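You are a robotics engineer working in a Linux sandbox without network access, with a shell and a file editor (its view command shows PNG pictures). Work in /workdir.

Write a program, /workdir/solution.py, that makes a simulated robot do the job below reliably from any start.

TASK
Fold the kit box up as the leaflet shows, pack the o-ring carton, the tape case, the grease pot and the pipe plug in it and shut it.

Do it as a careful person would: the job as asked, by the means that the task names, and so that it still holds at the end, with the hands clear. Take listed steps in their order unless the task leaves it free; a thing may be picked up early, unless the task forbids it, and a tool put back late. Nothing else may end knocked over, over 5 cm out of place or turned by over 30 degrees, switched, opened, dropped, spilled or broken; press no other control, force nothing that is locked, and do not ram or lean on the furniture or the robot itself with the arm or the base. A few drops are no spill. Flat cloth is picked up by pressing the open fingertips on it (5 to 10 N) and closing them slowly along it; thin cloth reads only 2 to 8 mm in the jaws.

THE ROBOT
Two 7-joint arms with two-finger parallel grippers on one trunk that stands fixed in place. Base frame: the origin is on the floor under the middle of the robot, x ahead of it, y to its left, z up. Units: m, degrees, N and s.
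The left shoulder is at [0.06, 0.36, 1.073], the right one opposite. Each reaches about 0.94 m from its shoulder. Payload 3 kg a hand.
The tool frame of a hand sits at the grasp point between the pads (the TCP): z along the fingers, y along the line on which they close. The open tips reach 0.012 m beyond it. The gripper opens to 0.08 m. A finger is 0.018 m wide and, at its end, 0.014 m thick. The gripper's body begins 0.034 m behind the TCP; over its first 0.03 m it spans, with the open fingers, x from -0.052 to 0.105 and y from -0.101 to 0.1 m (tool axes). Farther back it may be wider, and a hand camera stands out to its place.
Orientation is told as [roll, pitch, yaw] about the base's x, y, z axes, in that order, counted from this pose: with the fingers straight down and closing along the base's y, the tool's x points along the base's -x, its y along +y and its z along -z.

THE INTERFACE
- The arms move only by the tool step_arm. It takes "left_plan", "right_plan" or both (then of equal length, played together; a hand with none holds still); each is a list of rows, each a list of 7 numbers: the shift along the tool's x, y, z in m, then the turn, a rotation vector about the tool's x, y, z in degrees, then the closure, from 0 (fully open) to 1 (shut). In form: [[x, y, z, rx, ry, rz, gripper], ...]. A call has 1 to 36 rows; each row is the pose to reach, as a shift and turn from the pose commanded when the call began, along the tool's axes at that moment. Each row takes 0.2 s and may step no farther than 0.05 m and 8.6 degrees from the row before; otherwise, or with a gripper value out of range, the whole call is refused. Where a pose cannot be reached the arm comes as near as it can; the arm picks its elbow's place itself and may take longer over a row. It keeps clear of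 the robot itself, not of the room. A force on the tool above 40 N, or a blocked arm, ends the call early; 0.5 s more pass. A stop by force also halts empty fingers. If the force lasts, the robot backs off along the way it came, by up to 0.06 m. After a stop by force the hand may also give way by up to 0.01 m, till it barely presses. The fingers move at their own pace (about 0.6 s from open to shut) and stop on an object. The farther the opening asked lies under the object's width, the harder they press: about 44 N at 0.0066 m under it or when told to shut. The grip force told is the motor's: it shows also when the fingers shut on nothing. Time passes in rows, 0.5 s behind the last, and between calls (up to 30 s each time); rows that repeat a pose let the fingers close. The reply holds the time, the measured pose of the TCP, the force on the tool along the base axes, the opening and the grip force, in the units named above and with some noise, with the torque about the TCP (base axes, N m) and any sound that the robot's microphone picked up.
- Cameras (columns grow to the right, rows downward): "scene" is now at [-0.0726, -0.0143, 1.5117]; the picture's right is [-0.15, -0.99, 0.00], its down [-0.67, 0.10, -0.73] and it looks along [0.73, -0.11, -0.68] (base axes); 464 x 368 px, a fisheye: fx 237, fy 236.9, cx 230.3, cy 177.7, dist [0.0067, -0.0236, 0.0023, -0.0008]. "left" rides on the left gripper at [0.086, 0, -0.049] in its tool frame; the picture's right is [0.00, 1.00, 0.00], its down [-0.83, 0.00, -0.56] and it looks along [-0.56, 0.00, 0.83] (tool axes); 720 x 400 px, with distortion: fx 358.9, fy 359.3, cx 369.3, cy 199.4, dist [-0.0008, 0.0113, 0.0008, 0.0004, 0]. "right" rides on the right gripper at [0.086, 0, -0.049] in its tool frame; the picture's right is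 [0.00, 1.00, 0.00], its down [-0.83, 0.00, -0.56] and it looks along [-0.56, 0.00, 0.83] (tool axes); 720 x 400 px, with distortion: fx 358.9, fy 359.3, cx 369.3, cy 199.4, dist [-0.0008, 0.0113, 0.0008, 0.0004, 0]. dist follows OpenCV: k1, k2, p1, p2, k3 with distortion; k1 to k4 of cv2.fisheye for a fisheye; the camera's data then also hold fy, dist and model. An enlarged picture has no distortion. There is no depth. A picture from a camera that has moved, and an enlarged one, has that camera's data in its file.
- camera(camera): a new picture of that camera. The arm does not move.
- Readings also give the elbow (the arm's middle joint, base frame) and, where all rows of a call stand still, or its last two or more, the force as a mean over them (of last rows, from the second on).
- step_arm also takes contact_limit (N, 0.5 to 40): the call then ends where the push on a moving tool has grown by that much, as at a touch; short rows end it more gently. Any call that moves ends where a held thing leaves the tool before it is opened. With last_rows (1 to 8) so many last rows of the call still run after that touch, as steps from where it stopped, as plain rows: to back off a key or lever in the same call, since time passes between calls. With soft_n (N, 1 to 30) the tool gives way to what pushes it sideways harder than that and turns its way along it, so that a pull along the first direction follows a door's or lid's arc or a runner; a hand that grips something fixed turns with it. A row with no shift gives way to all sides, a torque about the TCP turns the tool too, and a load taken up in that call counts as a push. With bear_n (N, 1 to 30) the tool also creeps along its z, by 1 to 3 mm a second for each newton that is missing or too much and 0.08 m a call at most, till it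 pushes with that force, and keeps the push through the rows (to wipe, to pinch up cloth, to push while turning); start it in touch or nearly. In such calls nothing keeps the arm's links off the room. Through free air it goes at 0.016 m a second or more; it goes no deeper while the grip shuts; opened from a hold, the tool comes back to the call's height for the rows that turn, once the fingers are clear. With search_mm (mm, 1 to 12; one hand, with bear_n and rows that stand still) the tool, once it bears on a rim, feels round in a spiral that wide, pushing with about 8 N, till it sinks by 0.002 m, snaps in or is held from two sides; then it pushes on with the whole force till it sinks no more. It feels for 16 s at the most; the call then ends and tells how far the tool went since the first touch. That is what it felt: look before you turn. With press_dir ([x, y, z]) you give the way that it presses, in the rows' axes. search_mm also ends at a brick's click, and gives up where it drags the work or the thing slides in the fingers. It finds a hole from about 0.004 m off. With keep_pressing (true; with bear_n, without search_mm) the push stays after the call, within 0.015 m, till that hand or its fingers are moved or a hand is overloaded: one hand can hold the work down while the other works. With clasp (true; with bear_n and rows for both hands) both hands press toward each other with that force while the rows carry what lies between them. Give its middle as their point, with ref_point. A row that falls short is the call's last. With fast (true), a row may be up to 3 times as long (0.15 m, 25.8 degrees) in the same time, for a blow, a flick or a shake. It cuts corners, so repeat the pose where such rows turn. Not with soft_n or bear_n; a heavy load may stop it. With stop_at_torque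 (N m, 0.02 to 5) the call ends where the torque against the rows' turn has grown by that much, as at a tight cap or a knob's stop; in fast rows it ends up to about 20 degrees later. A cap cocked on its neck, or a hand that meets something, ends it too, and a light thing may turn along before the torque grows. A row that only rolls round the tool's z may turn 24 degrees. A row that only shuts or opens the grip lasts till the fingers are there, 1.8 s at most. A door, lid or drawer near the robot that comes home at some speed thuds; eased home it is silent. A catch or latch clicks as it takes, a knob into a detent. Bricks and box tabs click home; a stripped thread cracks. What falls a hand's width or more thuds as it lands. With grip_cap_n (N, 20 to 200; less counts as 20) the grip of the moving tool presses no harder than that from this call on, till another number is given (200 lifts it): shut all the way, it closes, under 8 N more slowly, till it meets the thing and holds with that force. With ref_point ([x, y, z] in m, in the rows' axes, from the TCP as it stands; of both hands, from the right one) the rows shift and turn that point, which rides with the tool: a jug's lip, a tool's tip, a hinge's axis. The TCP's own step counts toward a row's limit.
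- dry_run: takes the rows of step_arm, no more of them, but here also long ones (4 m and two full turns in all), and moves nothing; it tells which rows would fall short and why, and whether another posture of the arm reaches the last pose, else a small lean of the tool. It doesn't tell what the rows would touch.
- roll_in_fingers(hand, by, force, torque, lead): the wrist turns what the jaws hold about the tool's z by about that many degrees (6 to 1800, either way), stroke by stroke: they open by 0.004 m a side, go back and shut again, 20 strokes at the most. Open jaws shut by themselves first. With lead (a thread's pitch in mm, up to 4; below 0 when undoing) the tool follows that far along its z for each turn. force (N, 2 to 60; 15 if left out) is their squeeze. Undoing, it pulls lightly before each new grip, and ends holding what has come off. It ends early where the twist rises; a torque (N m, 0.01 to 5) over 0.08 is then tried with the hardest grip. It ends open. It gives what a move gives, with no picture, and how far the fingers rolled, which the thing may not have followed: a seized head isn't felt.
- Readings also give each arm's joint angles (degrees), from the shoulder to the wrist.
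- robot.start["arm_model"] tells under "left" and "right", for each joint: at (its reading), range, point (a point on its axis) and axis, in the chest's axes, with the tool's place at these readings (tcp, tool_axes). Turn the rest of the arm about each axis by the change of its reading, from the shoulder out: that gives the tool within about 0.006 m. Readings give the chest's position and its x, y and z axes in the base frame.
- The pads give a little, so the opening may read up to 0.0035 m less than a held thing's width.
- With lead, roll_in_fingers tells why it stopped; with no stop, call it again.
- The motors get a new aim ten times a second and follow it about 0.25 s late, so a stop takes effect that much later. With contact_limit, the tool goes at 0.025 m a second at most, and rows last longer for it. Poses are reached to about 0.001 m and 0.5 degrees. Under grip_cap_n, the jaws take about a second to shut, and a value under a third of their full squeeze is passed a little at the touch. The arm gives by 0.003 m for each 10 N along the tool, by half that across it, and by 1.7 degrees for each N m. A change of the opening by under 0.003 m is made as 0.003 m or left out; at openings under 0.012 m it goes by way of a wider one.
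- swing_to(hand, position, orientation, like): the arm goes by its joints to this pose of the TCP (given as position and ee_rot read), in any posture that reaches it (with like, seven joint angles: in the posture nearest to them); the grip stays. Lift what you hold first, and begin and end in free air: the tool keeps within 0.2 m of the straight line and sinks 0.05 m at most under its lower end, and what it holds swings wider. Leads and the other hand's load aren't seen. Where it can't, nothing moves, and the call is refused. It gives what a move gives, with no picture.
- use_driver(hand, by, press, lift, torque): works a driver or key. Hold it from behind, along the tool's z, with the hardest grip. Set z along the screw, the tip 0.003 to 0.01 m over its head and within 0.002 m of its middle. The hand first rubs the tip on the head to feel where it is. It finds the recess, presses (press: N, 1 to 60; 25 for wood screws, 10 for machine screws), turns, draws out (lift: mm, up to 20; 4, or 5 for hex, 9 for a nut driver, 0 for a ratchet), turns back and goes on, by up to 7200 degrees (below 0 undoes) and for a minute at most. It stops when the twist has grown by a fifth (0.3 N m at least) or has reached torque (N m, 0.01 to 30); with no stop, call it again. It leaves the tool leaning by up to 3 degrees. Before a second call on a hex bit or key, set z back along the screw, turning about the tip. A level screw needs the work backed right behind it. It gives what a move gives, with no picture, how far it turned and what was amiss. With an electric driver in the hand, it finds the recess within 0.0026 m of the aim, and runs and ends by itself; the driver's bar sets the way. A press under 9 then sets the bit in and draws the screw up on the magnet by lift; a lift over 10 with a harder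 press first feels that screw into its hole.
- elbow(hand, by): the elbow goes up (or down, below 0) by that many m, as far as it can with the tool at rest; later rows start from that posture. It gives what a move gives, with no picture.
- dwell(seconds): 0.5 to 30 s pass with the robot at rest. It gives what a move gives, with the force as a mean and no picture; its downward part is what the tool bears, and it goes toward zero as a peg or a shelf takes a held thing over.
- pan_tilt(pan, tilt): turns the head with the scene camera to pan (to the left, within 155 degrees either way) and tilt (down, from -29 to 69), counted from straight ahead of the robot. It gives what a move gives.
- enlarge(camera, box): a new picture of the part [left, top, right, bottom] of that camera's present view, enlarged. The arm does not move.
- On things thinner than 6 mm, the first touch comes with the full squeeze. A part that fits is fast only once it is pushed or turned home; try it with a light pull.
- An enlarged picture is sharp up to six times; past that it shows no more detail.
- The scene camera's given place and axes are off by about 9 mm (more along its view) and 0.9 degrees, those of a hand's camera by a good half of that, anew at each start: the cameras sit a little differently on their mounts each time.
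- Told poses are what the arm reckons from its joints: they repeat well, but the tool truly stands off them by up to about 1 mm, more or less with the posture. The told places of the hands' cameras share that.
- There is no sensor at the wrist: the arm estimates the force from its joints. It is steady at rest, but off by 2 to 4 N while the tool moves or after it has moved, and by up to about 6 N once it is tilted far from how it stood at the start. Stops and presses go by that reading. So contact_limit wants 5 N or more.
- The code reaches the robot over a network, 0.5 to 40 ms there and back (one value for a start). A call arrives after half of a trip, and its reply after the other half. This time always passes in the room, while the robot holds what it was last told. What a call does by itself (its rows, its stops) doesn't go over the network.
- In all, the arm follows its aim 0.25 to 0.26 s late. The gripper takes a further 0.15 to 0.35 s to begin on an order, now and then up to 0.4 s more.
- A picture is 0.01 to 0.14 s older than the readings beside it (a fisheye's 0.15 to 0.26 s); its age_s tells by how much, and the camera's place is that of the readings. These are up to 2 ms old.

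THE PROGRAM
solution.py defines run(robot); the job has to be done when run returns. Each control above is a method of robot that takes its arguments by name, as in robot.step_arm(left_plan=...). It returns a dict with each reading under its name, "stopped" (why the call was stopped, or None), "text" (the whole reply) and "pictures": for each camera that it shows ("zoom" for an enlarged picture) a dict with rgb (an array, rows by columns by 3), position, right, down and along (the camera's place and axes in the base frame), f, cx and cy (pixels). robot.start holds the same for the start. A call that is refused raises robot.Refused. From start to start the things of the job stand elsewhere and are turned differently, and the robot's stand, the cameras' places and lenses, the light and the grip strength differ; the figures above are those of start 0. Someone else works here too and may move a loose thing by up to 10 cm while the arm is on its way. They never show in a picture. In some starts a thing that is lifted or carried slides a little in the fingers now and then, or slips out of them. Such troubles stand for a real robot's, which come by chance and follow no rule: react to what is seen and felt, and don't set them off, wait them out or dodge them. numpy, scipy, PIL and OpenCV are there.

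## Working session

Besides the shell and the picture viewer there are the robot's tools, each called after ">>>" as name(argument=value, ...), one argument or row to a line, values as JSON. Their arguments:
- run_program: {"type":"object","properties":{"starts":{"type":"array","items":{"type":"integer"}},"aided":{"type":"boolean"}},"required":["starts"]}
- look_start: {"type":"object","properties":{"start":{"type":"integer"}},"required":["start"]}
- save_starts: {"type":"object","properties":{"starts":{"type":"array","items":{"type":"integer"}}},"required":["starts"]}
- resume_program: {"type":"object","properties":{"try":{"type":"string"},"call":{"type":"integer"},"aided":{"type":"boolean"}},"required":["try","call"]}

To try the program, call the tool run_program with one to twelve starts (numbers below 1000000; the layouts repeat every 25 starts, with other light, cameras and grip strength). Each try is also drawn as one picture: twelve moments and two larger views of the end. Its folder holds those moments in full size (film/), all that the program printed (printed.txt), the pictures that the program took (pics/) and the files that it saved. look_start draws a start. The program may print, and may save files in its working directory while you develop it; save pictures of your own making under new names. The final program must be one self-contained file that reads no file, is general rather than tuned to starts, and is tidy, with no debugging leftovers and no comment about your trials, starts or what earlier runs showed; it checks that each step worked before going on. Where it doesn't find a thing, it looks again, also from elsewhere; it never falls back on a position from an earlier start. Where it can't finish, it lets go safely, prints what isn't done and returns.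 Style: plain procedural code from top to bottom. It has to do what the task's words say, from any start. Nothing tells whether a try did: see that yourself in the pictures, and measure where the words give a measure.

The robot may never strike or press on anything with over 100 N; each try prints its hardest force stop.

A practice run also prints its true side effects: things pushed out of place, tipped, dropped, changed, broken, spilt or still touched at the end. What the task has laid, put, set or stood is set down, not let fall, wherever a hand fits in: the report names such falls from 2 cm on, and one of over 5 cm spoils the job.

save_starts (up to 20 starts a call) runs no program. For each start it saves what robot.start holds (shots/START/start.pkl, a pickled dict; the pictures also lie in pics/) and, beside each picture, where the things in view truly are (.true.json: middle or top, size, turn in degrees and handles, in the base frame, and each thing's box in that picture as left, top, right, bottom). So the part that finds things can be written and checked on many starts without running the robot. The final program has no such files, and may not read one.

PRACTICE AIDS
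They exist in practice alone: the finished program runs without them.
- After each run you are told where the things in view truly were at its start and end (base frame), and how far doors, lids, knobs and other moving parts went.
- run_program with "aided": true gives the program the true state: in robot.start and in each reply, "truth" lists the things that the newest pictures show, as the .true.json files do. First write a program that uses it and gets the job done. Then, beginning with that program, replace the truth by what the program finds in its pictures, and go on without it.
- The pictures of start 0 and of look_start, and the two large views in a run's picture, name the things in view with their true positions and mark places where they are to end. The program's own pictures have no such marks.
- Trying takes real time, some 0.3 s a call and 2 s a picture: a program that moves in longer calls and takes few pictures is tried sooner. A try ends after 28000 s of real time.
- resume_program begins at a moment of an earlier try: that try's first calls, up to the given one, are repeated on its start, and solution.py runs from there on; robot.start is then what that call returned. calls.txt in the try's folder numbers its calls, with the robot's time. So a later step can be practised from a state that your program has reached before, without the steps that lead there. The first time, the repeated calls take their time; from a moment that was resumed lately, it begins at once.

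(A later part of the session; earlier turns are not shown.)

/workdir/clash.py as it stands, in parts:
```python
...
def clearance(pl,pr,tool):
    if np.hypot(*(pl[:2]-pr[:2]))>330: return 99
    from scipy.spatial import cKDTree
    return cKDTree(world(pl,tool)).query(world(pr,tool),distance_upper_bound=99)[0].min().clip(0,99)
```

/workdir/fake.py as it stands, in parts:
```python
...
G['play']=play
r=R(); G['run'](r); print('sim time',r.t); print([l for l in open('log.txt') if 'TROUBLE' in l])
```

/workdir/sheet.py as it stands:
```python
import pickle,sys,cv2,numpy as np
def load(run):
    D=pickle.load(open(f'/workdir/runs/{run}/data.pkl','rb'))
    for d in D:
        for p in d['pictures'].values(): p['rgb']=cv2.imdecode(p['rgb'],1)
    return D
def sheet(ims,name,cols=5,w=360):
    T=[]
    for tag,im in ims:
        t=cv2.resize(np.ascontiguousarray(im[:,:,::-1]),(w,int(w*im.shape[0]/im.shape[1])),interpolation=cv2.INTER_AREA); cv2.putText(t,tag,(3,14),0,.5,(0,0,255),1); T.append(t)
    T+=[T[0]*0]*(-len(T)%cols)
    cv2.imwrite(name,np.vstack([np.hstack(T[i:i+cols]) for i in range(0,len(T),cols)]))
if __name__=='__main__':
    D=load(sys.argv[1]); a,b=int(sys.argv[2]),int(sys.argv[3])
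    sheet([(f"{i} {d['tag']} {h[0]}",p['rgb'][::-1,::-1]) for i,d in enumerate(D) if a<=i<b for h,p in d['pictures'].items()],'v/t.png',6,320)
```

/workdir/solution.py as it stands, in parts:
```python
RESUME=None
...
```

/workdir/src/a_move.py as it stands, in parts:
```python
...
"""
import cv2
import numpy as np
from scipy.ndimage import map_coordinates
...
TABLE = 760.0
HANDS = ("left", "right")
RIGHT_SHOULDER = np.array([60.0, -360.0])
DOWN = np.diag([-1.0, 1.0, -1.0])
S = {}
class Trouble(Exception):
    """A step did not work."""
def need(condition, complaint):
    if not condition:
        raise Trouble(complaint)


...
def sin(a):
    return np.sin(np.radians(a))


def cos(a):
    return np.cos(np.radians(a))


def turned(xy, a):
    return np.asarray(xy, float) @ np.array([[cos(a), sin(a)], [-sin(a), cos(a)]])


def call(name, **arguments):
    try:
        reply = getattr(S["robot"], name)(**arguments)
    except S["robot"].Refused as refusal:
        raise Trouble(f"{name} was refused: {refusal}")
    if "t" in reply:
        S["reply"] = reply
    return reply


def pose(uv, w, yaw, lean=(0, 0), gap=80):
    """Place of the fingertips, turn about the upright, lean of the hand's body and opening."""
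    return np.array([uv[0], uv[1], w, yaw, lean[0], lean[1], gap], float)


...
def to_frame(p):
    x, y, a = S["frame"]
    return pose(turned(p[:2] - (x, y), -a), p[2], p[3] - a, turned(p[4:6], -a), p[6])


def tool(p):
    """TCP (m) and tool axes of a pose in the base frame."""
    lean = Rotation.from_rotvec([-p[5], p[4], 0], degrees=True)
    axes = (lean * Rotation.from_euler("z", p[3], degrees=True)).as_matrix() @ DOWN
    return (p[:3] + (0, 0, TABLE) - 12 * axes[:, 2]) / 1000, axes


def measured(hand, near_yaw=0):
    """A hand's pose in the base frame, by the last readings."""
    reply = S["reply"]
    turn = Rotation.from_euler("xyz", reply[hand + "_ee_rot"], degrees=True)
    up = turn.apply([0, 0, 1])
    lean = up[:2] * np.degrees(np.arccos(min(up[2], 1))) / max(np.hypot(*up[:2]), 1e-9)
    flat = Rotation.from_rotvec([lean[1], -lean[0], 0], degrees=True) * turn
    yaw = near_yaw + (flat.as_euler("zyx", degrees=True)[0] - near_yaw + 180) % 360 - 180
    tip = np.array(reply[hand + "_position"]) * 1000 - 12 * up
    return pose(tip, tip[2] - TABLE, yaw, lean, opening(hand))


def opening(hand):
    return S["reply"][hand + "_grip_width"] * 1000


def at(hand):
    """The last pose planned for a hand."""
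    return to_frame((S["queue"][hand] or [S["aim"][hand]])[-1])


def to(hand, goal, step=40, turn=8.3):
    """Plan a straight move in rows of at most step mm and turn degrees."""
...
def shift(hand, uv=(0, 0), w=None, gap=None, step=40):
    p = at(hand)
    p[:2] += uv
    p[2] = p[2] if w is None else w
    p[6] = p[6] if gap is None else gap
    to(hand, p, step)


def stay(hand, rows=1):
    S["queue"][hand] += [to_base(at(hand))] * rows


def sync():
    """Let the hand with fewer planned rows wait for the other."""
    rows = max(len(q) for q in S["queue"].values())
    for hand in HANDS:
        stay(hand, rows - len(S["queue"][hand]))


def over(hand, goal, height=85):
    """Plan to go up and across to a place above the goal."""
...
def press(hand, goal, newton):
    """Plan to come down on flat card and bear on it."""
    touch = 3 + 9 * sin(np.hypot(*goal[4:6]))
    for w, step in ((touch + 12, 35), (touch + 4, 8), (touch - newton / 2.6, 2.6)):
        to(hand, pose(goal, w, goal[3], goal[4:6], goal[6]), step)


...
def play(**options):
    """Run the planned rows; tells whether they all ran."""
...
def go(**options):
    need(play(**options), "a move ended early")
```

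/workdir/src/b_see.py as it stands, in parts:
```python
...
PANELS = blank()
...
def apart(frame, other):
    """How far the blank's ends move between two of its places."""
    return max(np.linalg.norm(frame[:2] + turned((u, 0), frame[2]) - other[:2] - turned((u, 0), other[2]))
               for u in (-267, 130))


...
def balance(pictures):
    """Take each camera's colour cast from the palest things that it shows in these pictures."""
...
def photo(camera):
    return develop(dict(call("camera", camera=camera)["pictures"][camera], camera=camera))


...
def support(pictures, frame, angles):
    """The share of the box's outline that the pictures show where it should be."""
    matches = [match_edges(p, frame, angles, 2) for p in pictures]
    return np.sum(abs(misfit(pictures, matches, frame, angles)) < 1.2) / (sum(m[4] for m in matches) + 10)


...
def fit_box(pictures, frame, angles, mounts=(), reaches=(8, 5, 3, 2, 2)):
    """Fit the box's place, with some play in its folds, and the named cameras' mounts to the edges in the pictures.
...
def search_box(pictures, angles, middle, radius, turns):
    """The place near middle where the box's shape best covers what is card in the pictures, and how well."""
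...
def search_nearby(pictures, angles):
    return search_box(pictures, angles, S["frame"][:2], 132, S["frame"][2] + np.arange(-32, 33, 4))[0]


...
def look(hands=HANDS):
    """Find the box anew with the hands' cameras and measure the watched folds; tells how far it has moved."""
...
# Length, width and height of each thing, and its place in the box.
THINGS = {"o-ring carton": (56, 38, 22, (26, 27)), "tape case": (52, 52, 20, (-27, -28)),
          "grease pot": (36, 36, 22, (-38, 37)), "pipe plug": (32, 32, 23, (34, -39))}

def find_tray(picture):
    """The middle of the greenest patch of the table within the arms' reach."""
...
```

```bash
cd /workdir && sed -i 's/"o-ring carton": (56, 38, 22, (26, 27))/"o-ring carton": (56, 38, 22, (23, 27))/' src/b_see.py && python3 - <<'E'
import re
s=open('src/a_move.py').read()
s=s.replace('import cv2\nimport numpy','from types import SimpleNamespace\n\nimport cv2\nimport numpy')
s=s.replace('RIGHT_SHOULDER = np.array([60.0, -360.0])','RIGHT_SHOULDER = np.array([60.0, -360.0, 1073.0])')
s=s.replace('''        S["reply"] = reply
    return reply''','''        S["reply"] = reply
        S["clicks"] += reply["text"].count("click")
    return reply''')
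open('src/a_move.py','w').write(s)
E
cat > src/c_job.py <<'E'
# ---------------------------------------------------------------- getting the blank into place

def angle(name):
    return S["angles"].get(name, 0)


def home():
    """Where the box is worked on: along the table's edge, with the panels that are still to be raised on the table."""
    x, y, a = S["corner"]
    return np.append(turned((390 if angle("inner wall") > 45 else 330, 100), a) + (x, y), a)


def find_blank():
    """Find the blank and the tray roughly, turning the head if need be."""
    for pan in (None, -10, -35, 20):
        if pan is not None:
            call("pan_tilt", pan=pan, tilt=42)
        pictures = balance([photo(camera) for camera in ("scene", *HANDS)])
        S["frame"], score = search_box(pictures, {}, (550, 0), 300, range(-180, 180, 4))
        S["tray"] = find_tray(pictures[0])
        if score > 0.5 and S["tray"] is not None:
            return
    need(score > 0.5, "the blank was not found")


def survey():
    """Look at the blank from four sides; that tells its place, how the hands' cameras sit and where the table ends."""
    pictures = []
    for left, right in ((pose((-200, 0), 200, -90), pose((80, 0), 200, 90)),
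                        (pose((-200, 0), 100, 0), pose((40, 0), 100, 180))):
        to("left", left, 45)
        to("right", right, 45)
        go()
        pictures += [photo(hand) for hand in HANDS]
    balance(pictures)
    guess = search_nearby(pictures[2:], {})
    S["frame"] = fit_box(pictures, guess, {}, HANDS, (14, 10, 6, 4, 3, 2, 2))[0]
    if min(support([p], S["frame"], {}) for p in pictures) < 0.4:
        S["mount"].update({hand: np.zeros(6) for hand in HANDS})
        S["frame"] = guess
        raise Trouble("the views of the blank do not agree")
    corner, score = find_corner(pictures, S["frame"])
    S["corner"] = corner if score > 35 else S["frame"] - (*turned((330, 100), S["frame"][2]), 0)


def drag():
    """Slide the box to its working place under open fingertips: on the lid and, while the blank is flat, on the floor."""
    fingers = [("left", -200, 0)] + [("right", 40, 180)] * (angle("right side") < 20)
    for _ in range(6):
        goal = home()
        way, turn = turned(goal[:2] - S["frame"][:2], -S["frame"][2]), goal[2] - S["frame"][2]
        if np.hypot(*way) < 7 and abs(turn) < 2.5:
            return
        for hand, u, yaw in fingers:
            press(hand, pose((u, 0), 0, yaw), 9)
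        sync()
        far = max(np.hypot(*turned((u, 0), turn) + way - (u, 0)) for u in (-200, 40))
        for hand, u, yaw in fingers:
            for part in np.linspace(0, 1.12, int(far / 8) + 3):
                to(hand, pose(turned((u, 0), turn * part) + way * part, -0.5, yaw + turn * part))
            stay(hand)
            shift(hand, w=12, step=6)
            shift(hand, w=100)
        go()
        S["frame"] = S["frame"] + 0.9 * (goal - S["frame"])
        look()
    need(apart(S["frame"], home()) < 35, "the box does not slide")


def slide_home():
    """Plan to take the box to its working place with the right hand, which pinches a wall."""
    grip = at("right")
    S["frame"] = home()
    to("right", grip, 15)
    stay("right")


def approach(left, right):
    """Hover over these goals and look, till the box stays where it is."""
    for _ in range(4):
        over("left", left)
        over("right", right)
        go()
        moved = look()
        need(angle("back wall") > 10 or apart(S["frame"], home()) < 45, "the box is out of place")
        if moved < 8:
            return
    raise Trouble("the box keeps moving")


# ---------------------------------------------------------------- side walls, wings and flap

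def job(holder, hold, crease, out, length, pry_yaw, bite=7.5, yaw=90, lean=8, last=170):
    """How a flat panel is raised: one hand holds the card down, the other works at the panel's edge."""
    return SimpleNamespace(holder=holder, hold=hold, hand=HANDS[holder == "left"], crease=np.array(crease),
                           out=np.array(out), length=length, pry_yaw=pry_yaw, bite=bite, yaw=yaw, lean=lean, last=last)


FOLDS = {
    "right side": job("right", pose((26, -42), 0, 90, (0, -10), 60), (-26, 86.5), (0, 1), 47.8, 0, lean=22),
    "left side": job("left", pose((-26, 40), 0, -90, (0, 20), 60), (32, -86.5), (0, -1), 47.8, 180),
    "right wing": job("right", pose((-175, -50), 0, 90, (0, -10), 50), (-230, 82), (0, 1), 40, 0, yaw=-90, lean=15, last=174),
    "left wing": job("left", pose((-228, 45), 0, -90, (0, 18), 40), (-183, -82), (0, -1), 40, 180, last=174),
    "flap": job("right", pose((-148, -54), 0, 90, (0, -5), 80), (-267.5, 40), (-1, 0), 40, -90, bite=10),
}


def pry_pose(fold, x, w):
    """The open hand with the lower corner of its outer pad at x, w from the crease."""
    return pose(fold.crease + fold.out * (x - 40), w + 1.6, fold.pry_yaw, fold.out * 2.3)


def ramp_pose(fold, a, back=0):
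    """The narrow side of the shut fingers behind a panel that stands at the angle a."""
    depth = np.interp(a, [40, 90], [9, 12])
    along = max(a, 90 - fold.lean)
    x = fold.length * cos(a) + 1.5 * sin(a) - depth * cos(along)
    w = 1.5 + fold.length * sin(a) - 1.5 * cos(a) - depth * sin(along)
    if a < 90:
        w = max(w, 1 + 18 * sin(fold.lean))
    return pose(fold.crease + fold.out * (x + 9 * cos(fold.lean) + back), w - 9 * sin(fold.lean), fold.yaw,
                fold.out * fold.lean, 0)


def hover(fold):
    goals = {fold.holder: fold.hold, fold.hand: pry_pose(fold, fold.length + 6, 0)}
    approach(goals["left"], goals["right"])


def hold_down(fold, newton):
    press(fold.holder, fold.hold, 19)
    stay(fold.holder, 2)
    go()
    force = S["reply"][fold.holder + "_contact_force"][2]
    need(force > 6, "the holding hand feels no card")
    shift(fold.holder, w=at(fold.holder)[2] - np.clip((newton - force) / 2.5, 0, 5), step=2)


def pry(fold):
    """Plan to raise a flat panel's edge off the table with the outer pad, in two strokes."""
    hand, length, bite = fold.hand, fold.length, fold.bite
    for x, w, step in ((length + 6, 10, 35), (length + 6, -0.7, 4), (length - bite, -0.4, 4)):
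        to(hand, pry_pose(fold, x, w), step)
    stay(hand)
    for a in np.linspace(5, 26, 5):
        to(hand, pry_pose(fold, (length - bite) * cos(a), 0.7 + (length - bite) * sin(a)), 6)
    stay(hand)
    for x, w, step in ((length - 2, 9, 7), (length + 6, 4, 7), (length + 6, -0.2, 6), (length - bite + 1.5, 0.1, 4)):
        to(hand, pry_pose(fold, x, w), step)
    stay(hand)
    for a in np.linspace(12, 62, 8):
        squeeze = np.interp(a, [25, 55], [bite - 1.5, 1])
        to(hand, pry_pose(fold, length * cos(a) - squeeze, length * (sin(a) - sin(6)) - np.interp(a, [30, 60], [0, 3])), 8)
    stay(hand, 2)


def fold_over(fold):
    """Plan to fold a raised panel far past upright and to keep it there a while, so that it springs back to upright."""
    hand = fold.hand
    over(hand, ramp_pose(fold, 22, 10), 60)
    to(hand, ramp_pose(fold, 22, 10), 30)
    to(hand, ramp_pose(fold, 22), 7)
    for a in [*np.linspace(31, 130, 12), *np.linspace(130, fold.last, 9)[1:]]:
        to(hand, ramp_pose(fold, a))
    stay(hand, 15)
    for a in np.linspace(fold.last, 95, 5)[1:]:
        to(hand, ramp_pose(fold, a))
    shift(hand, fold.out * 22, w=45, step=15)
    shift(hand, w=85)


def fold_panel(name):
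    """Stand a side wall or a wing of the lid upright."""
    fold = FOLDS[name]
    ears = [other for other in PANELS if PANELS[other][0] == name]
    rest, least = (87, 66) if ears else (94, 86)
    S["watched"] = [(name, 0, 120)] + [(ear, -44, 10) for ear in ears]
    hover(fold)
    if angle(name) >= least:
        return
    hold_down(fold, 23)
    if angle(name) < 22:
        pry(fold)
        to(fold.hand, pry_pose(fold, fold.length * cos(40), fold.length * sin(40) - 8), 10)
        to(fold.hand, pry_pose(fold, fold.length + 6, 14), 10)
    fold_over(fold)
    sync()
    shift(fold.holder, w=85)
    S["angles"].update({name: rest}, **{ear: -29 for ear in ears})
    go()
    look()
    need(angle(name) >= least, f"the {name} does not stand")


def flap_pose(a):
    """The left hand's outer pad behind the flap when that stands at the angle a."""
    x, w = turned((40, -1.5), a) - turned((np.interp(a, [60, 90], [8, 11]), 0), max(a, 90))
    return pry_pose(FOLDS["flap"], x, w + 1.5)


def fold_flap():
    """Raise the lid's flap to a little short of upright, so that it will bear on the front wall from inside."""
    fold = FOLDS["flap"]
    S["watched"] = [("flap", 0, 120)]
    hover(fold)
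    if angle("flap") >= 56:
        return
    hold_down(fold, 27)
    pry(fold)
    S["angles"]["flap"] = 50
    go()
    look(["left"])
    need(angle("flap") > 25, "the flap did not come off the table")
    for a in np.linspace(72, 153, 10):
        to("left", flap_pose(a))
    stay("left", 6)
    for a in np.linspace(153, 72, 5)[1:]:
        to("left", flap_pose(a))
    shift("left", w=85)
    sync()
    shift("right", w=85)
    S["angles"]["flap"] = 78
    go()
    look()
    need(angle("flap") >= 56, "the flap does not stand")


# ---------------------------------------------------------------- ears

EARS = {"left front ear": (1, -1), "right front ear": (1, 1), "right back ear": (-1, 1), "left back ear": (-1, -1)}


def ear_pose(ear, a, back=0):
    """The right hand's outer finger behind an ear that stands at the angle a."""
    su, sv = EARS[ear]
    along, normal = np.array([su * cos(a), -sv * sin(a)]), np.array([su * sin(a), sv * cos(a)])
    clear = 1.5 + 9 * abs(normal[0]) + 7 * abs(normal[1]) + back
    u, v = (73.2 * su, 86.5 * sv) + np.interp(a, [60, 120], [42, 36]) * along + clear * normal
    return pose((u, v - sv * 25), np.interp(a, [60, 115], [9, 28]), 180, gap=36)


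def fold_ears():
    """Sweep each ear in, well past its place, while the left hand holds the lid down."""
    S["watched"] = [("left side", 60, 100), ("right side", 60, 100)] + [(ear, -44, 130) for ear in EARS]
    hold = pose((-235, 0), 0, 0)
    approach(hold, ear_pose("left front ear", -36, 8))
    press("left", hold, 19)
    sync()
    for ear in [ear for ear in EARS if angle(ear) < 66]:
        over("right", ear_pose(ear, -36, 8), 72)
        to("right", ear_pose(ear, -36, 8), 25)
        for a in np.linspace(-36, 170, 14):
            to("right", ear_pose(ear, a), 14)
        stay("right", 6)
        for a in (140, 110, 80):
            to("right", pose(ear_pose(ear, a, 4), 28, 180, gap=36), 30)
        shift("right", w=72, step=30)
        S["angles"][ear] = 86
    # The ears have pulled the side walls outward: nudge the left one back. The right one is pinched later.
    over("right", pose((20, -90), 0, 180, gap=36), 72)
    shift("right", w=30, step=25)
    shift("right", (0, 22), step=8)
    stay("right", 3)
    shift("right", (0, -16), step=8)
    shift("right", w=72, step=30)
    sync()
    shift("left", w=85)
    to("right", pose((70, 0), 120, 180))
    go()
    call("elbow", hand="right", by=0.3)
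    look()
    need(min(angle(ear) for ear in EARS) >= 66, "an ear is not folded in")


# ---------------------------------------------------------------- front wall

def across_pose(x, w, lean, gap):
    """The right hand across the front wall, with the outer corner of its inner finger at x, w."""
    half = gap / 2 + 14
    return pose((x + half * cos(lean), -45), w - half * sin(lean), 90, (lean, 0), gap)


def raising_pose(a):
    """The shut right hand behind the far end of the front wall's three strips when they stand at the angle a."""
    lean = np.interp(a, [60, 90], [15, 0])
    x, w = (76.5, 1.5) + turned((103, -1.5), a) - turned((np.interp(a, [20, 50, 90], [16, 14, 11]), 0), max(a, 90 - lean))
    return across_pose(x, w, lean, 0)


def rolling_pose(a):
    """The right hand's inner finger on the inner wall when that is rolled over by a from upright."""
    x, w = (76.5, 1.5) + turned((48, 0), np.interp(a, [40, 70], [91, 87])) + turned((1.5, 46), a)
    return across_pose(x, w, 0, 36)


def pitching_pose(a, gap=0):
    """The left hand on the right side wall when the box is pitched by a about its back crease."""
    x, w = turned((41.5, 24), a)
    return pose((x - 76.5, 86.5), w, 0, (-10 - a, 0), gap)


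def raise_front_wall():
    """The left hand pinches a side wall and pitches the box, so that the right one gets under the front wall's end."""
    waiting = across_pose(190, 18, 15, 0)
    around = pitching_pose(0, 44) + (0, 4, 0, 0, 0, 0, 0)
    approach(around, waiting)
    to("left", around, 25)
    to("right", waiting, 25)
    stay("left")
    to("left", pitching_pose(0))
    stay("left", 4)
    to("left", pitching_pose(8), turn=3)
    stay("left")
    go()
    need(opening("left") > 1.5, "the side wall is not in the fingers")
    to("right", raising_pose(21), 6)
    sync()
    to("left", pitching_pose(0), turn=3)
    for a in (23, 25, 28, *np.linspace(35, 90, 9)):
        to("right", raising_pose(a))
    S["angles"].update({"front wall": 85, "right side": 89, "left front ear": 89, "right front ear": 89})
    go()
    S["angles"] = judge([photo(hand) for hand in HANDS], S["frame"])[2]
    need(angle("front wall") > 60, "the front wall did not come up")


def roll_front_wall():
    """Roll the inner wall over the ears till the right hand's fingers stand on either side of the double wall."""
    to("right", rolling_pose(24))
    stay("right", 3)
    for a in np.linspace(24, 88, 7)[1:]:
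        to("right", rolling_pose(a))
    stay("right")
    for a in np.linspace(8, 45, 5):
        x, w = (72, 50) + turned((-25, 1.5), a)
        to("right", across_pose(x - 14, w, 0, 36))
    shift("right", w=7.5, step=5)
    stay("right")
    go()
    shift("left", gap=44)
    stay("left", 3)
    shift("left", w=90)
    to("left", pose((-150, 70), 100, 0))
    sync()


def seat_tabs():
    """Pinch the double wall shut and bear down on it till both tabs have clicked into the floor."""
    for attempt in range(7):
        to("right", pose((72.7, -45), 9.7, 90, gap=0))
        stay("right", 9)
        go()
        if opening("right") > 10.5 and attempt < 4:
            shift("right", gap=opening("right") + 5)
            stay("right", 4)
            continue
        stay("right", 2)
        shift("right", w=-6.5, step=2.5)
        stay("right", 7)
        go(grip_cap_n=20)
        shift("right", w=2, step=5)
        shift("right", gap=14)
        stay("right", 4)
        shift("right", w=-5.5, step=2.5)
        stay("right", 2)
        go(grip_cap_n=200)
        if S["clicks"] >= 2:
            return
        depth = measured("right")[2]
        shift("right", w=9.7, step=5)
    need(depth < 6.2, "the tabs do not go into their slots")


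def fold_front_wall():
    S["watched"] = [("front wall", 0, 100)]
    raise_front_wall()
    roll_front_wall()
    seat_tabs()
    S["angles"].update({"front wall": 90, "wall top": 90, "inner wall": 90})
    shift("right", gap=30)
    stay("right", 3)
    shift("right", w=25, step=15)
    shift("right", gap=0)
    stay("right", 5)
    slide_home()
    shift("right", gap=36)
    stay("right", 3)
    shift("right", w=85)
    go()
    look(["right"])
    need(angle("front wall") > 80, "the front wall sprang open")


# ---------------------------------------------------------------- back wall and lid

def lid_point(wall, total, radius=143):
    """Where a point of the lid's middle plane is when the back wall stands at wall and the lid at total from flat."""
    return np.array([-76.5 - 48 * cos(wall) - radius * cos(total), 1.5 + 48 * sin(wall) + radius * sin(total)])


def lid_pose(wall, total, radius, back=0):
    """The open left hand with the corner of one finger on the outside of the lid."""
    x, w = lid_point(wall, total, radius) - (1.5 * sin(total) + back, 1.5 * cos(total))
    return pose((x - 9 * cos(18), -110), w - 9 * sin(18), 0, (-18, 0))


def flap_grip(total, lean, gap=0, out=20):
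    """The left hand on the flap when the lid stands at total from flat."""
    x, w = lid_point(total - min(total / 4, 7), total) + out * np.array([sin(lean), cos(lean)])
    return pose((x, 40), w, -90, (lean, 0), gap)


def wall_grip(gap):
    return pose((45, -86.5), 26, 180, (23, 0), gap)


def swing_lid(total, lean):
    """Plan one step of the lid's swing; the box slides back under a high lid to keep the arms apart."""
    slide = np.array([np.interp(total, [45, 88], [0, -60]), 0, 0, 0, 0, 0, 0])
    to("left", flap_grip(total, lean) + slide)
    to("right", wall_grip(0) + slide)
    sync()


def lift_lid():
    """Swing the lid upright by its flap, which starts the crease of the back wall."""
    start = angle("back wall") + angle("lid")
    lean = np.clip(start + angle("flap") - 90, -5, 30)
    to("left", flap_grip(start, lean, 44), 25)
    stay("left")
    to("left", flap_grip(start, lean))
    stay("left", 6)
    go()
    need(min(opening(hand) for hand in HANDS) > 1.5, "the flap or the side wall is not in the fingers")
    for total in np.linspace(start, 88, 14)[1:]:
        swing_lid(total, np.clip(0.7 * total - 5, lean, 30))
    stay("left", 10)
    S["angles"].update({"back wall": 38, "lid": 6, "flap": 70})
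    go()
    need(opening("left") > 1.5, "the flap slipped out of the fingers")
    for total in np.linspace(88, 45, 8)[1:]:
        swing_lid(total, np.interp(total, [45, 88], [20, 30]))
    to("left", flap_grip(45, 20, 40))
    stay("left", 4)
    to("left", flap_grip(45, 20, 40, 62), 20)


def get_behind_lid():
    """Plan to take the left hand round the open lid's end and under it."""
    if at("left")[2] > 100:
        to("left", pose((-285, -110), 195, 0))
        to("left", pose((-285, -110), 20, 0, (-5, 0)), 35)


def fold_back_wall():
    """While the right hand holds a side wall, the left one lifts the lid and then pushes the back wall upright."""
    S["watched"] = [("back wall", 0, 100), ("lid", 0, 100)]
    start = angle("back wall") + angle("lid")
    approach(flap_grip(start, -5, 44, 85), wall_grip(36))
    to("right", wall_grip(36), 25)
    stay("right")
    to("right", wall_grip(0))
    stay("right", 6)
    if apart(S["frame"], home()) > 35:
        slide_home()
        sync()
    if angle("back wall") + angle("lid") < 30:
        lift_lid()
    get_behind_lid()
    for total in np.linspace(30, 90, 9):
        lean, below = np.interp(total, [30, 70], [8, 18]), np.interp(total, [30, 90], [78, 100])
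        x, w = lid_point(total * 0.9, total)
        x += (below - 33 * sin(lean)) * sin(lean) / cos(lean) - 33 * cos(lean)
        to("left", pose((x, -110), w - below, 0, (-lean, 0)), 22)
    for wall in (80, 86, 92):
        to("left", lid_pose(wall, np.interp(wall, [74, 92], [92, 120]), 42), 12)
    stay("left", 10)
    to("left", lid_pose(50, 80, 45, 8), 10)
    shift("left", (-90, 0), step=25)
    sync()
    shift("right", gap=30)
    stay("right", 3)
    shift("right", (8, 0), 90, step=25)
    to("right", pose((70, 0), 120, 180))
    S["angles"].update({"back wall": 41, "lid": 11, "flap": 68})
    go()
    look()
    need(angle("back wall") + angle("lid") > 30, "the back wall fell flat again")
    S["watched"] = []


def closing_pose(total):
    return lid_pose(90, total, np.interp(total, [120, 160], [42, 85]))


def shut():
    """The left hand swings the lid over while the right one backs the box and then tucks the flap in."""
    to("right", pose((70, 0), 120, 180))
    get_behind_lid()
    go()
    look(["right"])
    S["watched"] = [("back wall", 30, 100), ("lid", 0, 100)]
    to("left", lid_pose(50, 80, 45, 8), 20)
    for u, w, step in ((100, 70, 25), (100, 38, 25), (88, 38, 5)):
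        to("right", pose((u, -110), w, 180, (20, 0)), step)
    sync()
    for wall in np.linspace(50, 92, 7)[1:]:
        to("left", lid_pose(wall, np.interp(wall, [42, 92], [90, 120]), 40))
    for total in np.linspace(125, 160, 8):
        to("left", closing_pose(total), 8)
    go()
    to("right", pose((125, -110), 38, 180, (20, 0)), 15)
    to("right", pose((125, 10), 57, 180, (8, 0)), 30)
    to("right", pose((76, 10), 57, 180, (8, 0)), 7)
    stay("right")
    sync()
    to("left", closing_pose(169), 3)
    stay("left", 2)
    go()
    to("right", pose((112, 10), 65, 180, (8, 0)), 12)
    sync()
    to("left", closing_pose(184), 3)
    stay("left", 20)
    go()
    shift("left", w=60, step=3)
    shift("left", w=100, step=20)
    to("left", pose((-170, 0), 130, 0))
    sync()
    to("right", pose((130, 0), 100, 180))
    S["angles"].update({"back wall": 87, "lid": 91, "flap": 88})
    go()
    look()
    need(angle("back wall") + angle("lid") >= 174, "the lid sprang open")


# ---------------------------------------------------------------- packing

def bearing(place):
    """The direction from a place on the table to the right shoulder."""
    return np.degrees(np.arctan2(*(RIGHT_SHOULDER[:2] - place)[::-1])) % 360


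def stretch(p):
    """How far the right wrist lies from its shoulder in a pose of the base frame."""
    tcp, axes = tool(p)
    x, y, z = (RIGHT_SHOULDER - 1000 * tcp) @ axes
    return np.hypot(np.hypot(x, y) - 88, z + 210)


def grip_pose(place, yaw, gap):
    """The right hand round a thing, in the base frame, leaning back as far as the arm's reach asks for."""
    back = turned((1, 0), yaw)
    poses = [pose(place - 6.5 * sin(lean) * back, 11 + 6 * sin(lean), yaw, lean * back, gap) for lean in range(45)]
    return min(poses, key=lambda p: max(stretch(p), 702))


def hindrance(p, name):
    """How near (mm under a margin) the low parts of the hand come to the other things in this pose."""
    tcp, axes = tool(p)
    parts = [(x, side * (p[6] / 2 + 14), z) for x in (-9, 9) for side in (-1, 1) for z in (12, -6)]
    parts += [(x, y, z) for x, z in ((-52, -34), (-38, -34), (-52, -50)) for y in (-15, 0, 15)]
    parts = 1000 * tcp + parts @ axes.T
    low = parts[parts[:, 2] < TABLE + 31, :2]
    return sum(max(THINGS[other][0] / 2 + 6 - np.linalg.norm(low - place, axis=1).min(), 0)
               for other, (place, _) in S["things"].items() if other != name)


def plan_grip(name):
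    """The best way to take a thing: the hand's pose (base frame), and the thing's size between the jaws and across."""
    length, width = THINGS[name][:2]
    place, turn = S["things"][name]
    easiest = bearing(place) - 8
    ways = [(easiest + off, 0, width, length) for off in range(-40, 21, 4)]
    if length > width:
        ways = [(easiest + (turn + quarter + askew - easiest + 152) % 180 - 152, abs(askew) + quarter / 15, *sizes)
                for quarter, sizes in ((0, (width, length)), (90, (length, width))) for askew in range(-24, 25, 8)]
    plans = []
    for yaw, penalty, between, across in ways:
        p = grip_pose(place, yaw, min(between + 22 + penalty, 80))
        penalty += 10 * max(stretch(p) - 704, 0) + 5 * hindrance(p, name) + (abs(yaw - easiest) + np.hypot(*p[4:6])) / 5
        plans.append((penalty + 100 * (yaw < easiest - 68), p, between, across))
    return min(plans, key=lambda plan: plan[0])[1:]


def in_box(place):
    u, v = turned(place - S["frame"][:2], -S["frame"][2])
    return -76 < u < 68 and abs(v) < 85


def spot(picture, name, near, radius):
    """Note where a picture shows a thing; tells whether it does."""
    fit, place, turn = find_thing(picture, name, near, radius)
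    seen = fit > 0.7 or fit > 0.5 and in_box(place)
    if seen:
        S["things"][name] = (place, turn)
    return seen


def inspect_box(name):
    """Look into the box; tells whether the thing lies in it."""
    over("right", pose((20, 0), 150, 180))
    go()
    return spot(photo("right"), name, S["frame"][:2], 110) and in_box(S["things"][name][0])


def seek(name):
    """Look for a thing where it was last seen or on the tray, then round about, toward the box and in it."""
    box = S["frame"][:2]
    beyond = box + turned((280, 0), S["frame"][2])
    first = S["things"].pop(name, [beyond if S["tray"] is None else S["tray"]])[0]
    around = [first + turned((110, 0), a) for a in range(0, 360, 90)]
    for place in [first, *around, (first + box) / 2, beyond, (beyond + box) / 2]:
        yaw = bearing(place) - 25
        back = turned((1, 0), yaw)
        far = np.linalg.norm(place - RIGHT_SHOULDER[:2])
        place = place + turned((max(far - 850, 0), 0), bearing(place))
        lean = np.interp(far, [620, 740], [0, 28])
        over("right", to_frame(pose(place + 30 * back, 190, yaw, lean * back)))
        go()
        picture = photo("right")
        for other in THINGS:
            if other not in S["packed"]:
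                spot(picture, other, place, 220)
        if name in S["things"]:
            return
    need(inspect_box(name), f"the {name} was not found")


def pick(name):
    """Take a thing and lift it; gives the grip's pose and the thing's size between the jaws and across them."""
    for _ in range(4):
        grip, between, across = plan_grip(name)
        above = to_frame(grip + (*grip[4:6], 70, 0, 0, 0, 0))
        over("right", above)
        go()
        place = S["things"][name][0]
        if not spot(photo("right"), name, place, 130):
            seek(name)
        elif np.linalg.norm(S["things"][name][0] - place) < 8:
            break
    grip, between, across = plan_grip(name)
    to("right", to_frame(grip + (*grip[4:6] * 0.3, 24, 0, 0, 0, 0)), 20)
    go()
    to("right", to_frame(grip), 5)
    play(contact_limit=12)
    need(measured("right")[2] < grip[2] + 5, f"the fingers do not get round the {name}")
    shift("right", gap=0)
    stay("right", 8)
    go(grip_cap_n=20)
    need(abs(opening("right") - between) < 6, f"the {name} is not in the fingers")
    S["carrying"] = True
    to("right", pose(above, 90, above[3], above[4:6], 0), 20)
    return grip, between, across


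def lowering_pose(name, grip, across, tilt, above=0):
    """The upright hand with the thing on its low edge, tilted by tilt from its place in the box."""
    held = np.array([-across / 2, grip[2] + 6.5 * cos(np.hypot(*grip[4:6])) - 3.5])
    u, w = turned(held, -tilt) + (across / 2, 3 - 6.5 + above)
    return pose(np.add(THINGS[name][3], (u, 0)), w, 180, gap=0)


def pack(name):
    """Carry a thing into the box. Taken with a leaning hand it hangs tilted, and comes level as it is set down."""
    if name not in S["things"]:
        seek(name)
    if not in_box(S["things"][name][0]):
        grip, between, across = pick(name)
        tilt = np.hypot(*grip[4:6])
        over("right", lowering_pose(name, grip, across, tilt), 90)
        to("right", lowering_pose(name, grip, across, tilt, 9), 20)
        if not play() or abs(opening("right") - between) > 6:
            S["things"][name] = (measured("right")[:2], 0)
            raise Trouble(f"the {name} slipped")
        for a in np.linspace(tilt, 0, 2 + int(tilt / 8)):
            to("right", lowering_pose(name, grip, across, a, -2), 3)
        play(contact_limit=10)
        shift("right", gap=between + 8)
        stay("right", 4)
        shift("right", w=90, step=25)
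        go(grip_cap_n=200)
        S["carrying"] = False
    need(inspect_box(name), f"the {name} is not in the box")
    S["packed"].append(name)


# ---------------------------------------------------------------- the job

def let_go():
    """Set down what is carried, open both hands a little and take them up."""
    S["queue"] = {hand: [] for hand in HANDS}
    if S["carrying"] and opening("right") > 20:
        shift("right", w=8, step=5)
        play(contact_limit=8)
    S["carrying"] = False
    for hand in HANDS:
        shift(hand, gap=min(opening(hand) + 14, 80))
        stay(hand, 4)
        shift(hand, w=max(at(hand)[2], 100), step=15)
    play(grip_cap_n=200)


def take_stock():
    """Look the box over from high above, and bring it back if it has left its working place."""
    for hand in HANDS:
        shift(hand, w=210)
    sync()
    to("right", pose((70, 0), 210, 180))
    sync()
    to("left", pose((-200, 0), 210, 0))
    go()
    call("elbow", hand="right", by=0.3)
    look()
    if angle("back wall") + angle("lid") < 10 and apart(S["frame"], home()) > 25:
        drag()


def persist(step, *arguments):
    """Try a step up to four times, letting go and looking the box over after each failure."""
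    for attempt in range(4):
        try:
            if attempt and S["corner"] is not None:
                take_stock()
            return step(*arguments)
        except Trouble as trouble:
            complaint = str(trouble)
            let_go()
    raise Trouble(complaint)


STEPS = [
    ("find the blank", find_blank),
    ("measure its place", survey),
    ("slide it into reach", drag),
    ("fold up the right side wall", fold_panel, "right side"),
    ("fold up the left side wall", fold_panel, "left side"),
    ("fold in the ears", fold_ears),
    ("roll the front wall over them", fold_front_wall),
    ("fold up the lid's right wing", fold_panel, "right wing"),
    ("fold up the lid's left wing", fold_panel, "left wing"),
    ("fold up the lid's flap", fold_flap),
    ("fold up the back wall", fold_back_wall),
    *[("pack the " + name, pack, name) for name in THINGS],
    ("shut the lid", shut),
]


def run(robot):
    cameras = ("scene", *HANDS)
    S.update(robot=robot, reply=robot.start, queue={hand: [] for hand in HANDS}, frame=np.zeros(3), angles={}, watched=[],
             mount={c: np.zeros(6) for c in cameras}, white={c: np.ones(3) for c in cameras},
             corner=None, tray=None, clicks=0, things={}, packed=[], carrying=False)
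    S["aim"] = {hand: measured(hand) for hand in HANDS}
    for k, (_, step, *arguments) in enumerate(STEPS):
        try:
            persist(step, *arguments)
        except Trouble as trouble:
            print(f"Stopped, since {trouble}. Not done: {'; '.join(later[0] for later in STEPS[k:])}.")
            return
    print("The box is folded, packed and shut.")
E
cat > dev2.py <<'E'


# ======== development wrapper (not part of the solution)
import json, time, pickle, base64, traceback
np.set_printoptions(precision=1,suppress=True,linewidth=200)
LOG=open('log.txt','w'); D={'n':0,'T':{},'shown':{},'data':[],'pics':[]}
def log(*a): print(*a,file=LOG); LOG.flush()
def short(n): return ''.join(w[0] for w in n.split()).upper() if ' ' in n else n
def fmt(v): return '['+' '.join(f'{x:.0f}' if abs(x)>30 else f'{x:.1f}' for x in v)+']'
def true_frame():
    T=D['T']; 
    if 'kit box' not in T: return None
    k=T['kit box']; return np.array([k['centre'][0]*1000,k['centre'][1]*1000,k['yaw']-90])
_call=call
def call(name,**kw):
    D['n']+=1
    try: r=_call(name,**kw)
    except Trouble as e: log('   REFUSED',D['n'],str(e)[:200]); raise
    for t in r.get('truth',[]): D['T'][t['name'].replace('kit box ','').replace('lid wing','wing').replace('lid flap','flap')]=t
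    if name=='step_arm':
        s=f"#{D['n']} t={r['t']:.0f}"
        for h in HANDS:
            if h+'_plan' in kw:
                m=to_frame(measured(h,0)); F=np.append(turned(r[h+'_contact_force'][:2],-S['frame'][2]),r[h+'_contact_force'][2])
                s+=f" {h[0].upper()}{fmt(m[:3])} F[{F[0]:.0f} {F[1]:.0f} {F[2]:.0f}] g{m[6]:.1f} q{np.round(r[h+'_joint angles']).astype(int).tolist()}"
        A={n:t['now'] for n,t in D['T'].items() if 'now' in t}
        s+=' | '+' '.join(f"{short(n)}={a:.0f}" for n,a in sorted(A.items()) if abs(a-D['shown'].get(n,0))>1.5)
        D['shown'].update({n:a for n,a in A.items() if abs(a-D['shown'].get(n,0))>1.5})
        t=true_frame()
        if t is not None: s+=f" box{fmt([*turned(t[:2]-S['frame'][:2],-S['frame'][2]),t[2]-S['frame'][2]])}"
        log(s)
        for l in r['text'].split('\n'):
            if not l.startswith(('t:','left_','right_','chest','head','left joints allow','right joints allow','stop')): log('   !',l[:230])
        if r['stopped']: log('   STOP',str(r['stopped'])[:160])
    if name=='camera':
        p=dict(r['pictures'][kw['camera']],camera=kw['camera']); p['rgb']=cv2.imencode('.png',p['rgb'])[1]
        D['data'].append(dict(n=D['n'],picture=p,truth=dict(D['T']),state=pickle.loads(dump())))
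    return r
def dump(): return pickle.dumps({k:v for k,v in S.items() if k not in('robot','reply')})
_judge=judge
def judge(pictures,guess):
    D['scan']=[]; o=_judge(pictures,guess); t=true_frame()
    log(f"   look@{D['n']} moved",fmt([*turned(o[0][:2]-S['frame'][:2],-S['frame'][2]),o[0][2]-S['frame'][2]]),f'sup {o[1]:.2f}',*D['scan'],'' if t is None else 'err '+fmt(o[0]-t),'' if S['corner'] is None else f'home {apart(o[0],home()):.0f}'); return o
_scan=scan_angle
def scan_angle(pictures,frame,angles,name,low,high):
    a,s=_scan(pictures,frame,angles,name,low,high); D['scan'].append(f"{short(name)}={a}({s:.1f})"); return a,s
_corner=find_corner
def find_corner(pictures,frame):
    c,s=_corner(pictures,frame); t=true_frame(); log('   corner',fmt(c),round(s),'sup',fmt([10*support([p],frame,{}) for p in pictures]),'' if t is None else 'err '+fmt(frame-t)); return c,s
_thing=find_thing
def find_thing(picture,name,near,radius):
    o=_thing(picture,name,near,radius); t=D['T'].get(name)
    log(f"   thing@{D['n']} {name} {o[0]:.2f}",'' if o[1] is None else fmt(turned(o[1]-S['frame'][:2],-S['frame'][2]))+f' {o[2]}'+('' if t is None else ' err '+fmt(o[1]-np.array(t['centre'][:2])*1000)+f" z{t['centre'][2]*1000-760:.0f} tilt{t['tilt']}")); return o
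_plan=plan_grip
def plan_grip(name):
    o=_plan(name); log('   grip',fmt(o[0]),o[1:],f'lean {np.hypot(*o[0][4:6]):.0f} stretch {stretch(o[0]):.0f} hind {hindrance(o[0],name):.0f}'); return o
_let_go=let_go
def let_go():
    import sys; log('TROUBLE',D['n'],sys.exc_info()[1]); _let_go()
_persist=persist
def persist(step,*a):
    k=[s[1:] for s in STEPS].index((step,*a))
    if RESUME and not D.get('resumed'):
        S.update(pickle.loads(base64.b64decode(RESUME['S']))); D['n']=RESUME['n']; D['resumed']=1
    if RESUME and k<RESUME['k'] or k>STOP: return
    with open('states.txt','a') as f: f.write(json.dumps(dict(k=k,n=D['n'],S=base64.b64encode(dump()).decode()))+'\n')
    log(f'== {k} @{D["n"]}',STEPS[k][0])
    try: return _persist(step,*a)
    finally: pickle.dump(D['data'],open('data.pkl','wb'))
_run=run
def run(robot):
    t0=time.time()
    try: _run(robot)
    except Exception: log(traceback.format_exc()); raise
    log('real',round(time.time()-t0))
E
cat > mk3.sh <<'E'
#!/bin/bash
# mk3.sh final | dev [extra.py|-] [stop] [run step]
python3 - "$@" <<'PY'
import sys,json,glob
a=sys.argv[1:]; src=''.join(open(f).read() for f in sorted(glob.glob('/workdir/src/*.py')))
if a[0]=='dev':
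    res=None
    if len(a)>4:
        res=[d for d in map(json.loads,open(f'runs/{a[3]}/states.txt')) if d['k']==int(a[4])][0]; print('resume at call',res['n'])
    src+=f'\nRESUME={res!r}\nSTOP={int(a[2]) if len(a)>2 else 99}\n'+open('dev2.py').read()+(open(a[1]).read() if len(a)>1 and a[1]!='-' else '')
open('/workdir/solution.py','w').write(src)
PY
python3 -m py_compile /workdir/solution.py
E
chmod +x mk3.sh; ./mk3.sh dev && wc -l solution.py
```

```text
1461 solution.py
```

```bash
cd /workdir && cat > fake2.py <<'E'
# offline: row limits, hand clearance, with stubbed perception.  fake2.py [stock]  (stock: take_stock before each step)
import numpy as np, sys, os, glob, json
from scipy.spatial.transform import Rotation as Rot
sys.path.insert(0,'/workdir'); import clash
G={}
for f in sorted(glob.glob('/workdir/src/*.py')): exec(compile(open(f).read(),f,'exec'),G)
S=G['S']; np.set_printoptions(precision=0,suppress=True)
class R:
    class Refused(Exception): pass
    t=0; gap={'left':80,'right':80}; obj=3
    def __init__(s): s.start=s.rep()
    def rep(s,P=None):
        d={'t':s.t,'stopped':None,'text':'t: click'}
        for h in('left','right'):
            d.update({h+'_position':[.41,.05 if h=='left' else -.37,1.06],h+'_ee_rot':[0,0,0],h+'_grip_width':max(s.gap[h],s.obj)/1000,h+'_contact_force':[0,0,19]})
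            if P and h in P: d[h+'_position']=P[h]
        return d
    def step_arm(s,**k):
        P={}
        for h in('left','right'):
            if h+'_plan' in k:
                Q=np.array([[0]*7]+k[h+'_plan']); assert len(Q)<=37
                d=np.linalg.norm(np.diff(Q[:,:3],axis=0),axis=1).max(); r=Rot.from_rotvec(Q[:,3:6],degrees=True); a=np.degrees((r[:-1].inv()*r[1:]).magnitude()).max()
                if d>.0499 or a>8.59: print('BAD ROW',h,d,a,s.t)
                n=len(Q)-1; s.gap[h]=80*(1-Q[-1,6]); o,A=G['tool'](S['aim'][h]); P[h]=o+A@Q[-1,:3]
        s.t+=n*.2+.5; return s.rep(P)
    def elbow(s,**k): return s.rep()
r=R()
def survey(): S['corner']=np.array([265,141,-45.]); S['frame']=np.array([640,-30,-30.]); G['to']('left',G['pose']((-200,0),100,0)); G['to']('right',G['pose']((40,0),100,180)); G['go']()
TH={'o-ring carton':((871,-244),-32),'tape case':((950,-295),0),'grease pot':((828,-320),0),'pipe plug':((905,-375),0)}
def spot(p,name,near,radius):
    S['things'][name]=(S['frame'][:2],0) if radius==110 else (np.array(TH[name][0],float),TH[name][1])
    if radius==130: r.obj=G['plan_grip'](name)[1]
    return True
G.update(look=lambda *a:0,photo=lambda h:None,judge=lambda p,f:(f,1,S['angles']),spot=spot)
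G['STEPS'][:2]=[('survey',survey)]
play0=G['play']
def play(**k):
    Q=S['queue']; n=max(map(len,Q.values())); worst=(99,)
    for i in range(n):
        p=[(Q[h][min(i,len(Q[h])-1)] if Q[h] else S['aim'][h]) for h in('left','right')]
        c=clash.clearance(*p,G['tool'])
        if c<worst[0]: worst=(c,G['to_frame'](p[0]).round(),G['to_frame'](p[1]).round())
        if G['stretch'](p[1])>706: print('FAR',G['stretch'](p[1]),G['to_frame'](p[1]))
    if worst[0]<10: print('  CLOSE',round(worst[0]),*worst[1:])
    return play0(**k)
G['play']=play
def persist(step,*a):
    print(step.__name__,*a,round(r.t))
    if len(sys.argv)>1 and S['corner'] is not None: G['take_stock']()
    step(*a)
G['persist']=persist
G['run'](r); print('sim time',r.t)
E
python3 fake2.py; python3 fake2.py stock
```

```text
survey 0
drag 4
fold_panel right side 14
  CLOSE 1 [-26. 100.  85.   0.   0.   2.  80.] [ 33. -20.  93. 139.   0.  -5.  60.]
  CLOSE 1 [-26.  73.  33.   0.   0.   2.  80.] [ 26. -42.  -4.  90.   0. -10.  60.]
fold_panel left side 41
  CLOSE 4 [-26.  81.  85.   8.  -0.  21.  60.] [ 31. -95.  85. 172.   0.  -3.  80.]
  CLOSE 7 [-26.  40.  -3. -90.  -0.  20.  60.] [ 32. -68.  36. 180.  -0.  -2.  80.]
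fold_ears 71
fold_front_wall 107
  CLOSE 2 [-35.  86.  24.   0. -10.   0.   0.] [ 69. -45.  69.  90.   0.   0.  36.]
  CLOSE 2 [-35.  86.  57.   0. -10.   0.  44.] [ 71. -45.   8.  90.   0.   0.  36.]
fold_panel right wing 138
  CLOSE 9 [-230.   88.   85.    0.    0.    2.   80.] [-175.  -50.   85.   90.   -0.  -10.   50.]
  CLOSE 2 [-230.   60.   30.    0.    0.    2.   80.] [-175.  -50.   -4.   90.   -0.  -10.   50.]
fold_panel left wing 164
  CLOSE 5 [-228.   45.   85.  -90.   -0.   18.   40.] [-183.  -88.   85.  180.   -0.   -2.   80.]
  CLOSE 9 [-228.   45.   51.  -90.   -0.   18.   40.] [-183.  -88.   85.  180.   -0.   -2.   80.]
  CLOSE 2 [-228.   45.   -3.  -90.   -0.   18.   40.] [-183.  -60.   30.  180.   -0.   -2.   80.]
fold_flap 191
fold_back_wall 209
pack o-ring carton 238
pack tape case 254
FAR 707.9908804825452 [406.  79.  15. 229. -29. -33.  74.]
FAR 707.9908804825452 [406.  79.  15. 229. -29. -33.   0.]
FAR 707.9908804825452 [406.  79.  15. 229. -29. -33.   0.]
FAR 707.9908804825452 [406.  79.  15. 229. -29. -33.   0.]
FAR 707.9908804825452 [406.  79.  15. 229. -29. -33.   0.]
FAR 707.9908804825452 [406.  79.  15. 229. -29. -33.   0.]
FAR 707.9908804825452 [406.  79.  15. 229. -29. -33.   0.]
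FAR 707.9908804825452 [406.  79.  15. 229. -29. -33.   0.]
FAR 707.9908804825452 [406.  79.  15. 229. -29. -33.   0.]
FAR 707.9908804825452 [406.  79.  15. 229. -29. -33.   0.]
pack grease pot 272
pack pipe plug 288
shut 304
The box is folded, packed and shut.
sim time 326.6999999999999
survey 0
drag 4
fold_panel right side 16
  CLOSE 1 [-26. 100.  85.   0.   0.   2.  80.] [ 34. -34. 108. 106.  -0.  -8.  60.]
  CLOSE 1 [-26.  73.  33.   0.   0.   2.  80.] [ 26. -42.  -4.  90.   0. -10.  60.]
fold_panel left side 45
  CLOSE 1 [-55.  96. 210.  75.  -0.  18.  80.] [ 70.  -0. 210. 180.   0.   0.  80.]
  CLOSE 7 [-26.  40.  -3. -90.  -0.  20.  60.] [ 32. -68.  36. 180.  -0.  -2.  80.]
fold_ears 78
  CLOSE 1 [-26.  40. 210. -90.  -0.  20.  60.] [ 67. -11. 210. 172.  -0.  -1.  80.]
fold_front_wall 118
  CLOSE 2 [-35.  86.  24.   0. -10.   0.   0.] [ 69. -45.  69.  90.   0.   0.  36.]
  CLOSE 2 [-35.  86.  57.   0. -10.   0.  44.] [ 71. -45.   8.  90.   0.   0.  36.]
fold_panel right wing 151
  CLOSE 9 [-230.   88.   85.    0.    0.    2.   80.] [-175.  -50.   85.   90.   -0.  -10.   50.]
  CLOSE 2 [-230.   60.   30.    0.    0.    2.   80.] [-175.  -50.   -4.   90.   -0.  -10.   50.]
fold_panel left wing 182
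  CLOSE 2 [-221.   34.  116.  -68.    0.   14.   40.] [-183.  -88.   85.  180.   -0.   -2.   80.]
  CLOSE 9 [-228.   45.   51.  -90.   -0.   18.   40.] [-183.  -88.   85.  180.   -0.   -2.   80.]
  CLOSE 2 [-228.   45.   -3.  -90.   -0.   18.   40.] [-183.  -60.   30.  180.   -0.   -2.   80.]
fold_flap 215
fold_back_wall 240
pack o-ring carton 274
pack tape case 293
FAR 707.9908804825452 [406.  79.  15. 229. -29. -33.  74.]
FAR 707.9908804825452 [406.  79.  15. 229. -29. -33.   0.]
FAR 707.9908804825452 [406.  79.  15. 229. -29. -33.   0.]
FAR 707.9908804825452 [406.  79.  15. 229. -29. -33.   0.]
FAR 707.9908804825452 [406.  79.  15. 229. -29. -33.   0.]
FAR 707.9908804825452 [406.  79.  15. 229. -29. -33.   0.]
FAR 707.9908804825452 [406.  79.  15. 229. -29. -33.   0.]
FAR 707.9908804825452 [406.  79.  15. 229. -29. -33.   0.]
FAR 707.9908804825452 [406.  79.  15. 229. -29. -33.   0.]
FAR 707.9908804825452 [406.  79.  15. 229. -29. -33.   0.]
pack grease pot 312
pack pipe plug 330
shut 347
The box is folded, packed and shut.
sim time 372.59999999999997
```

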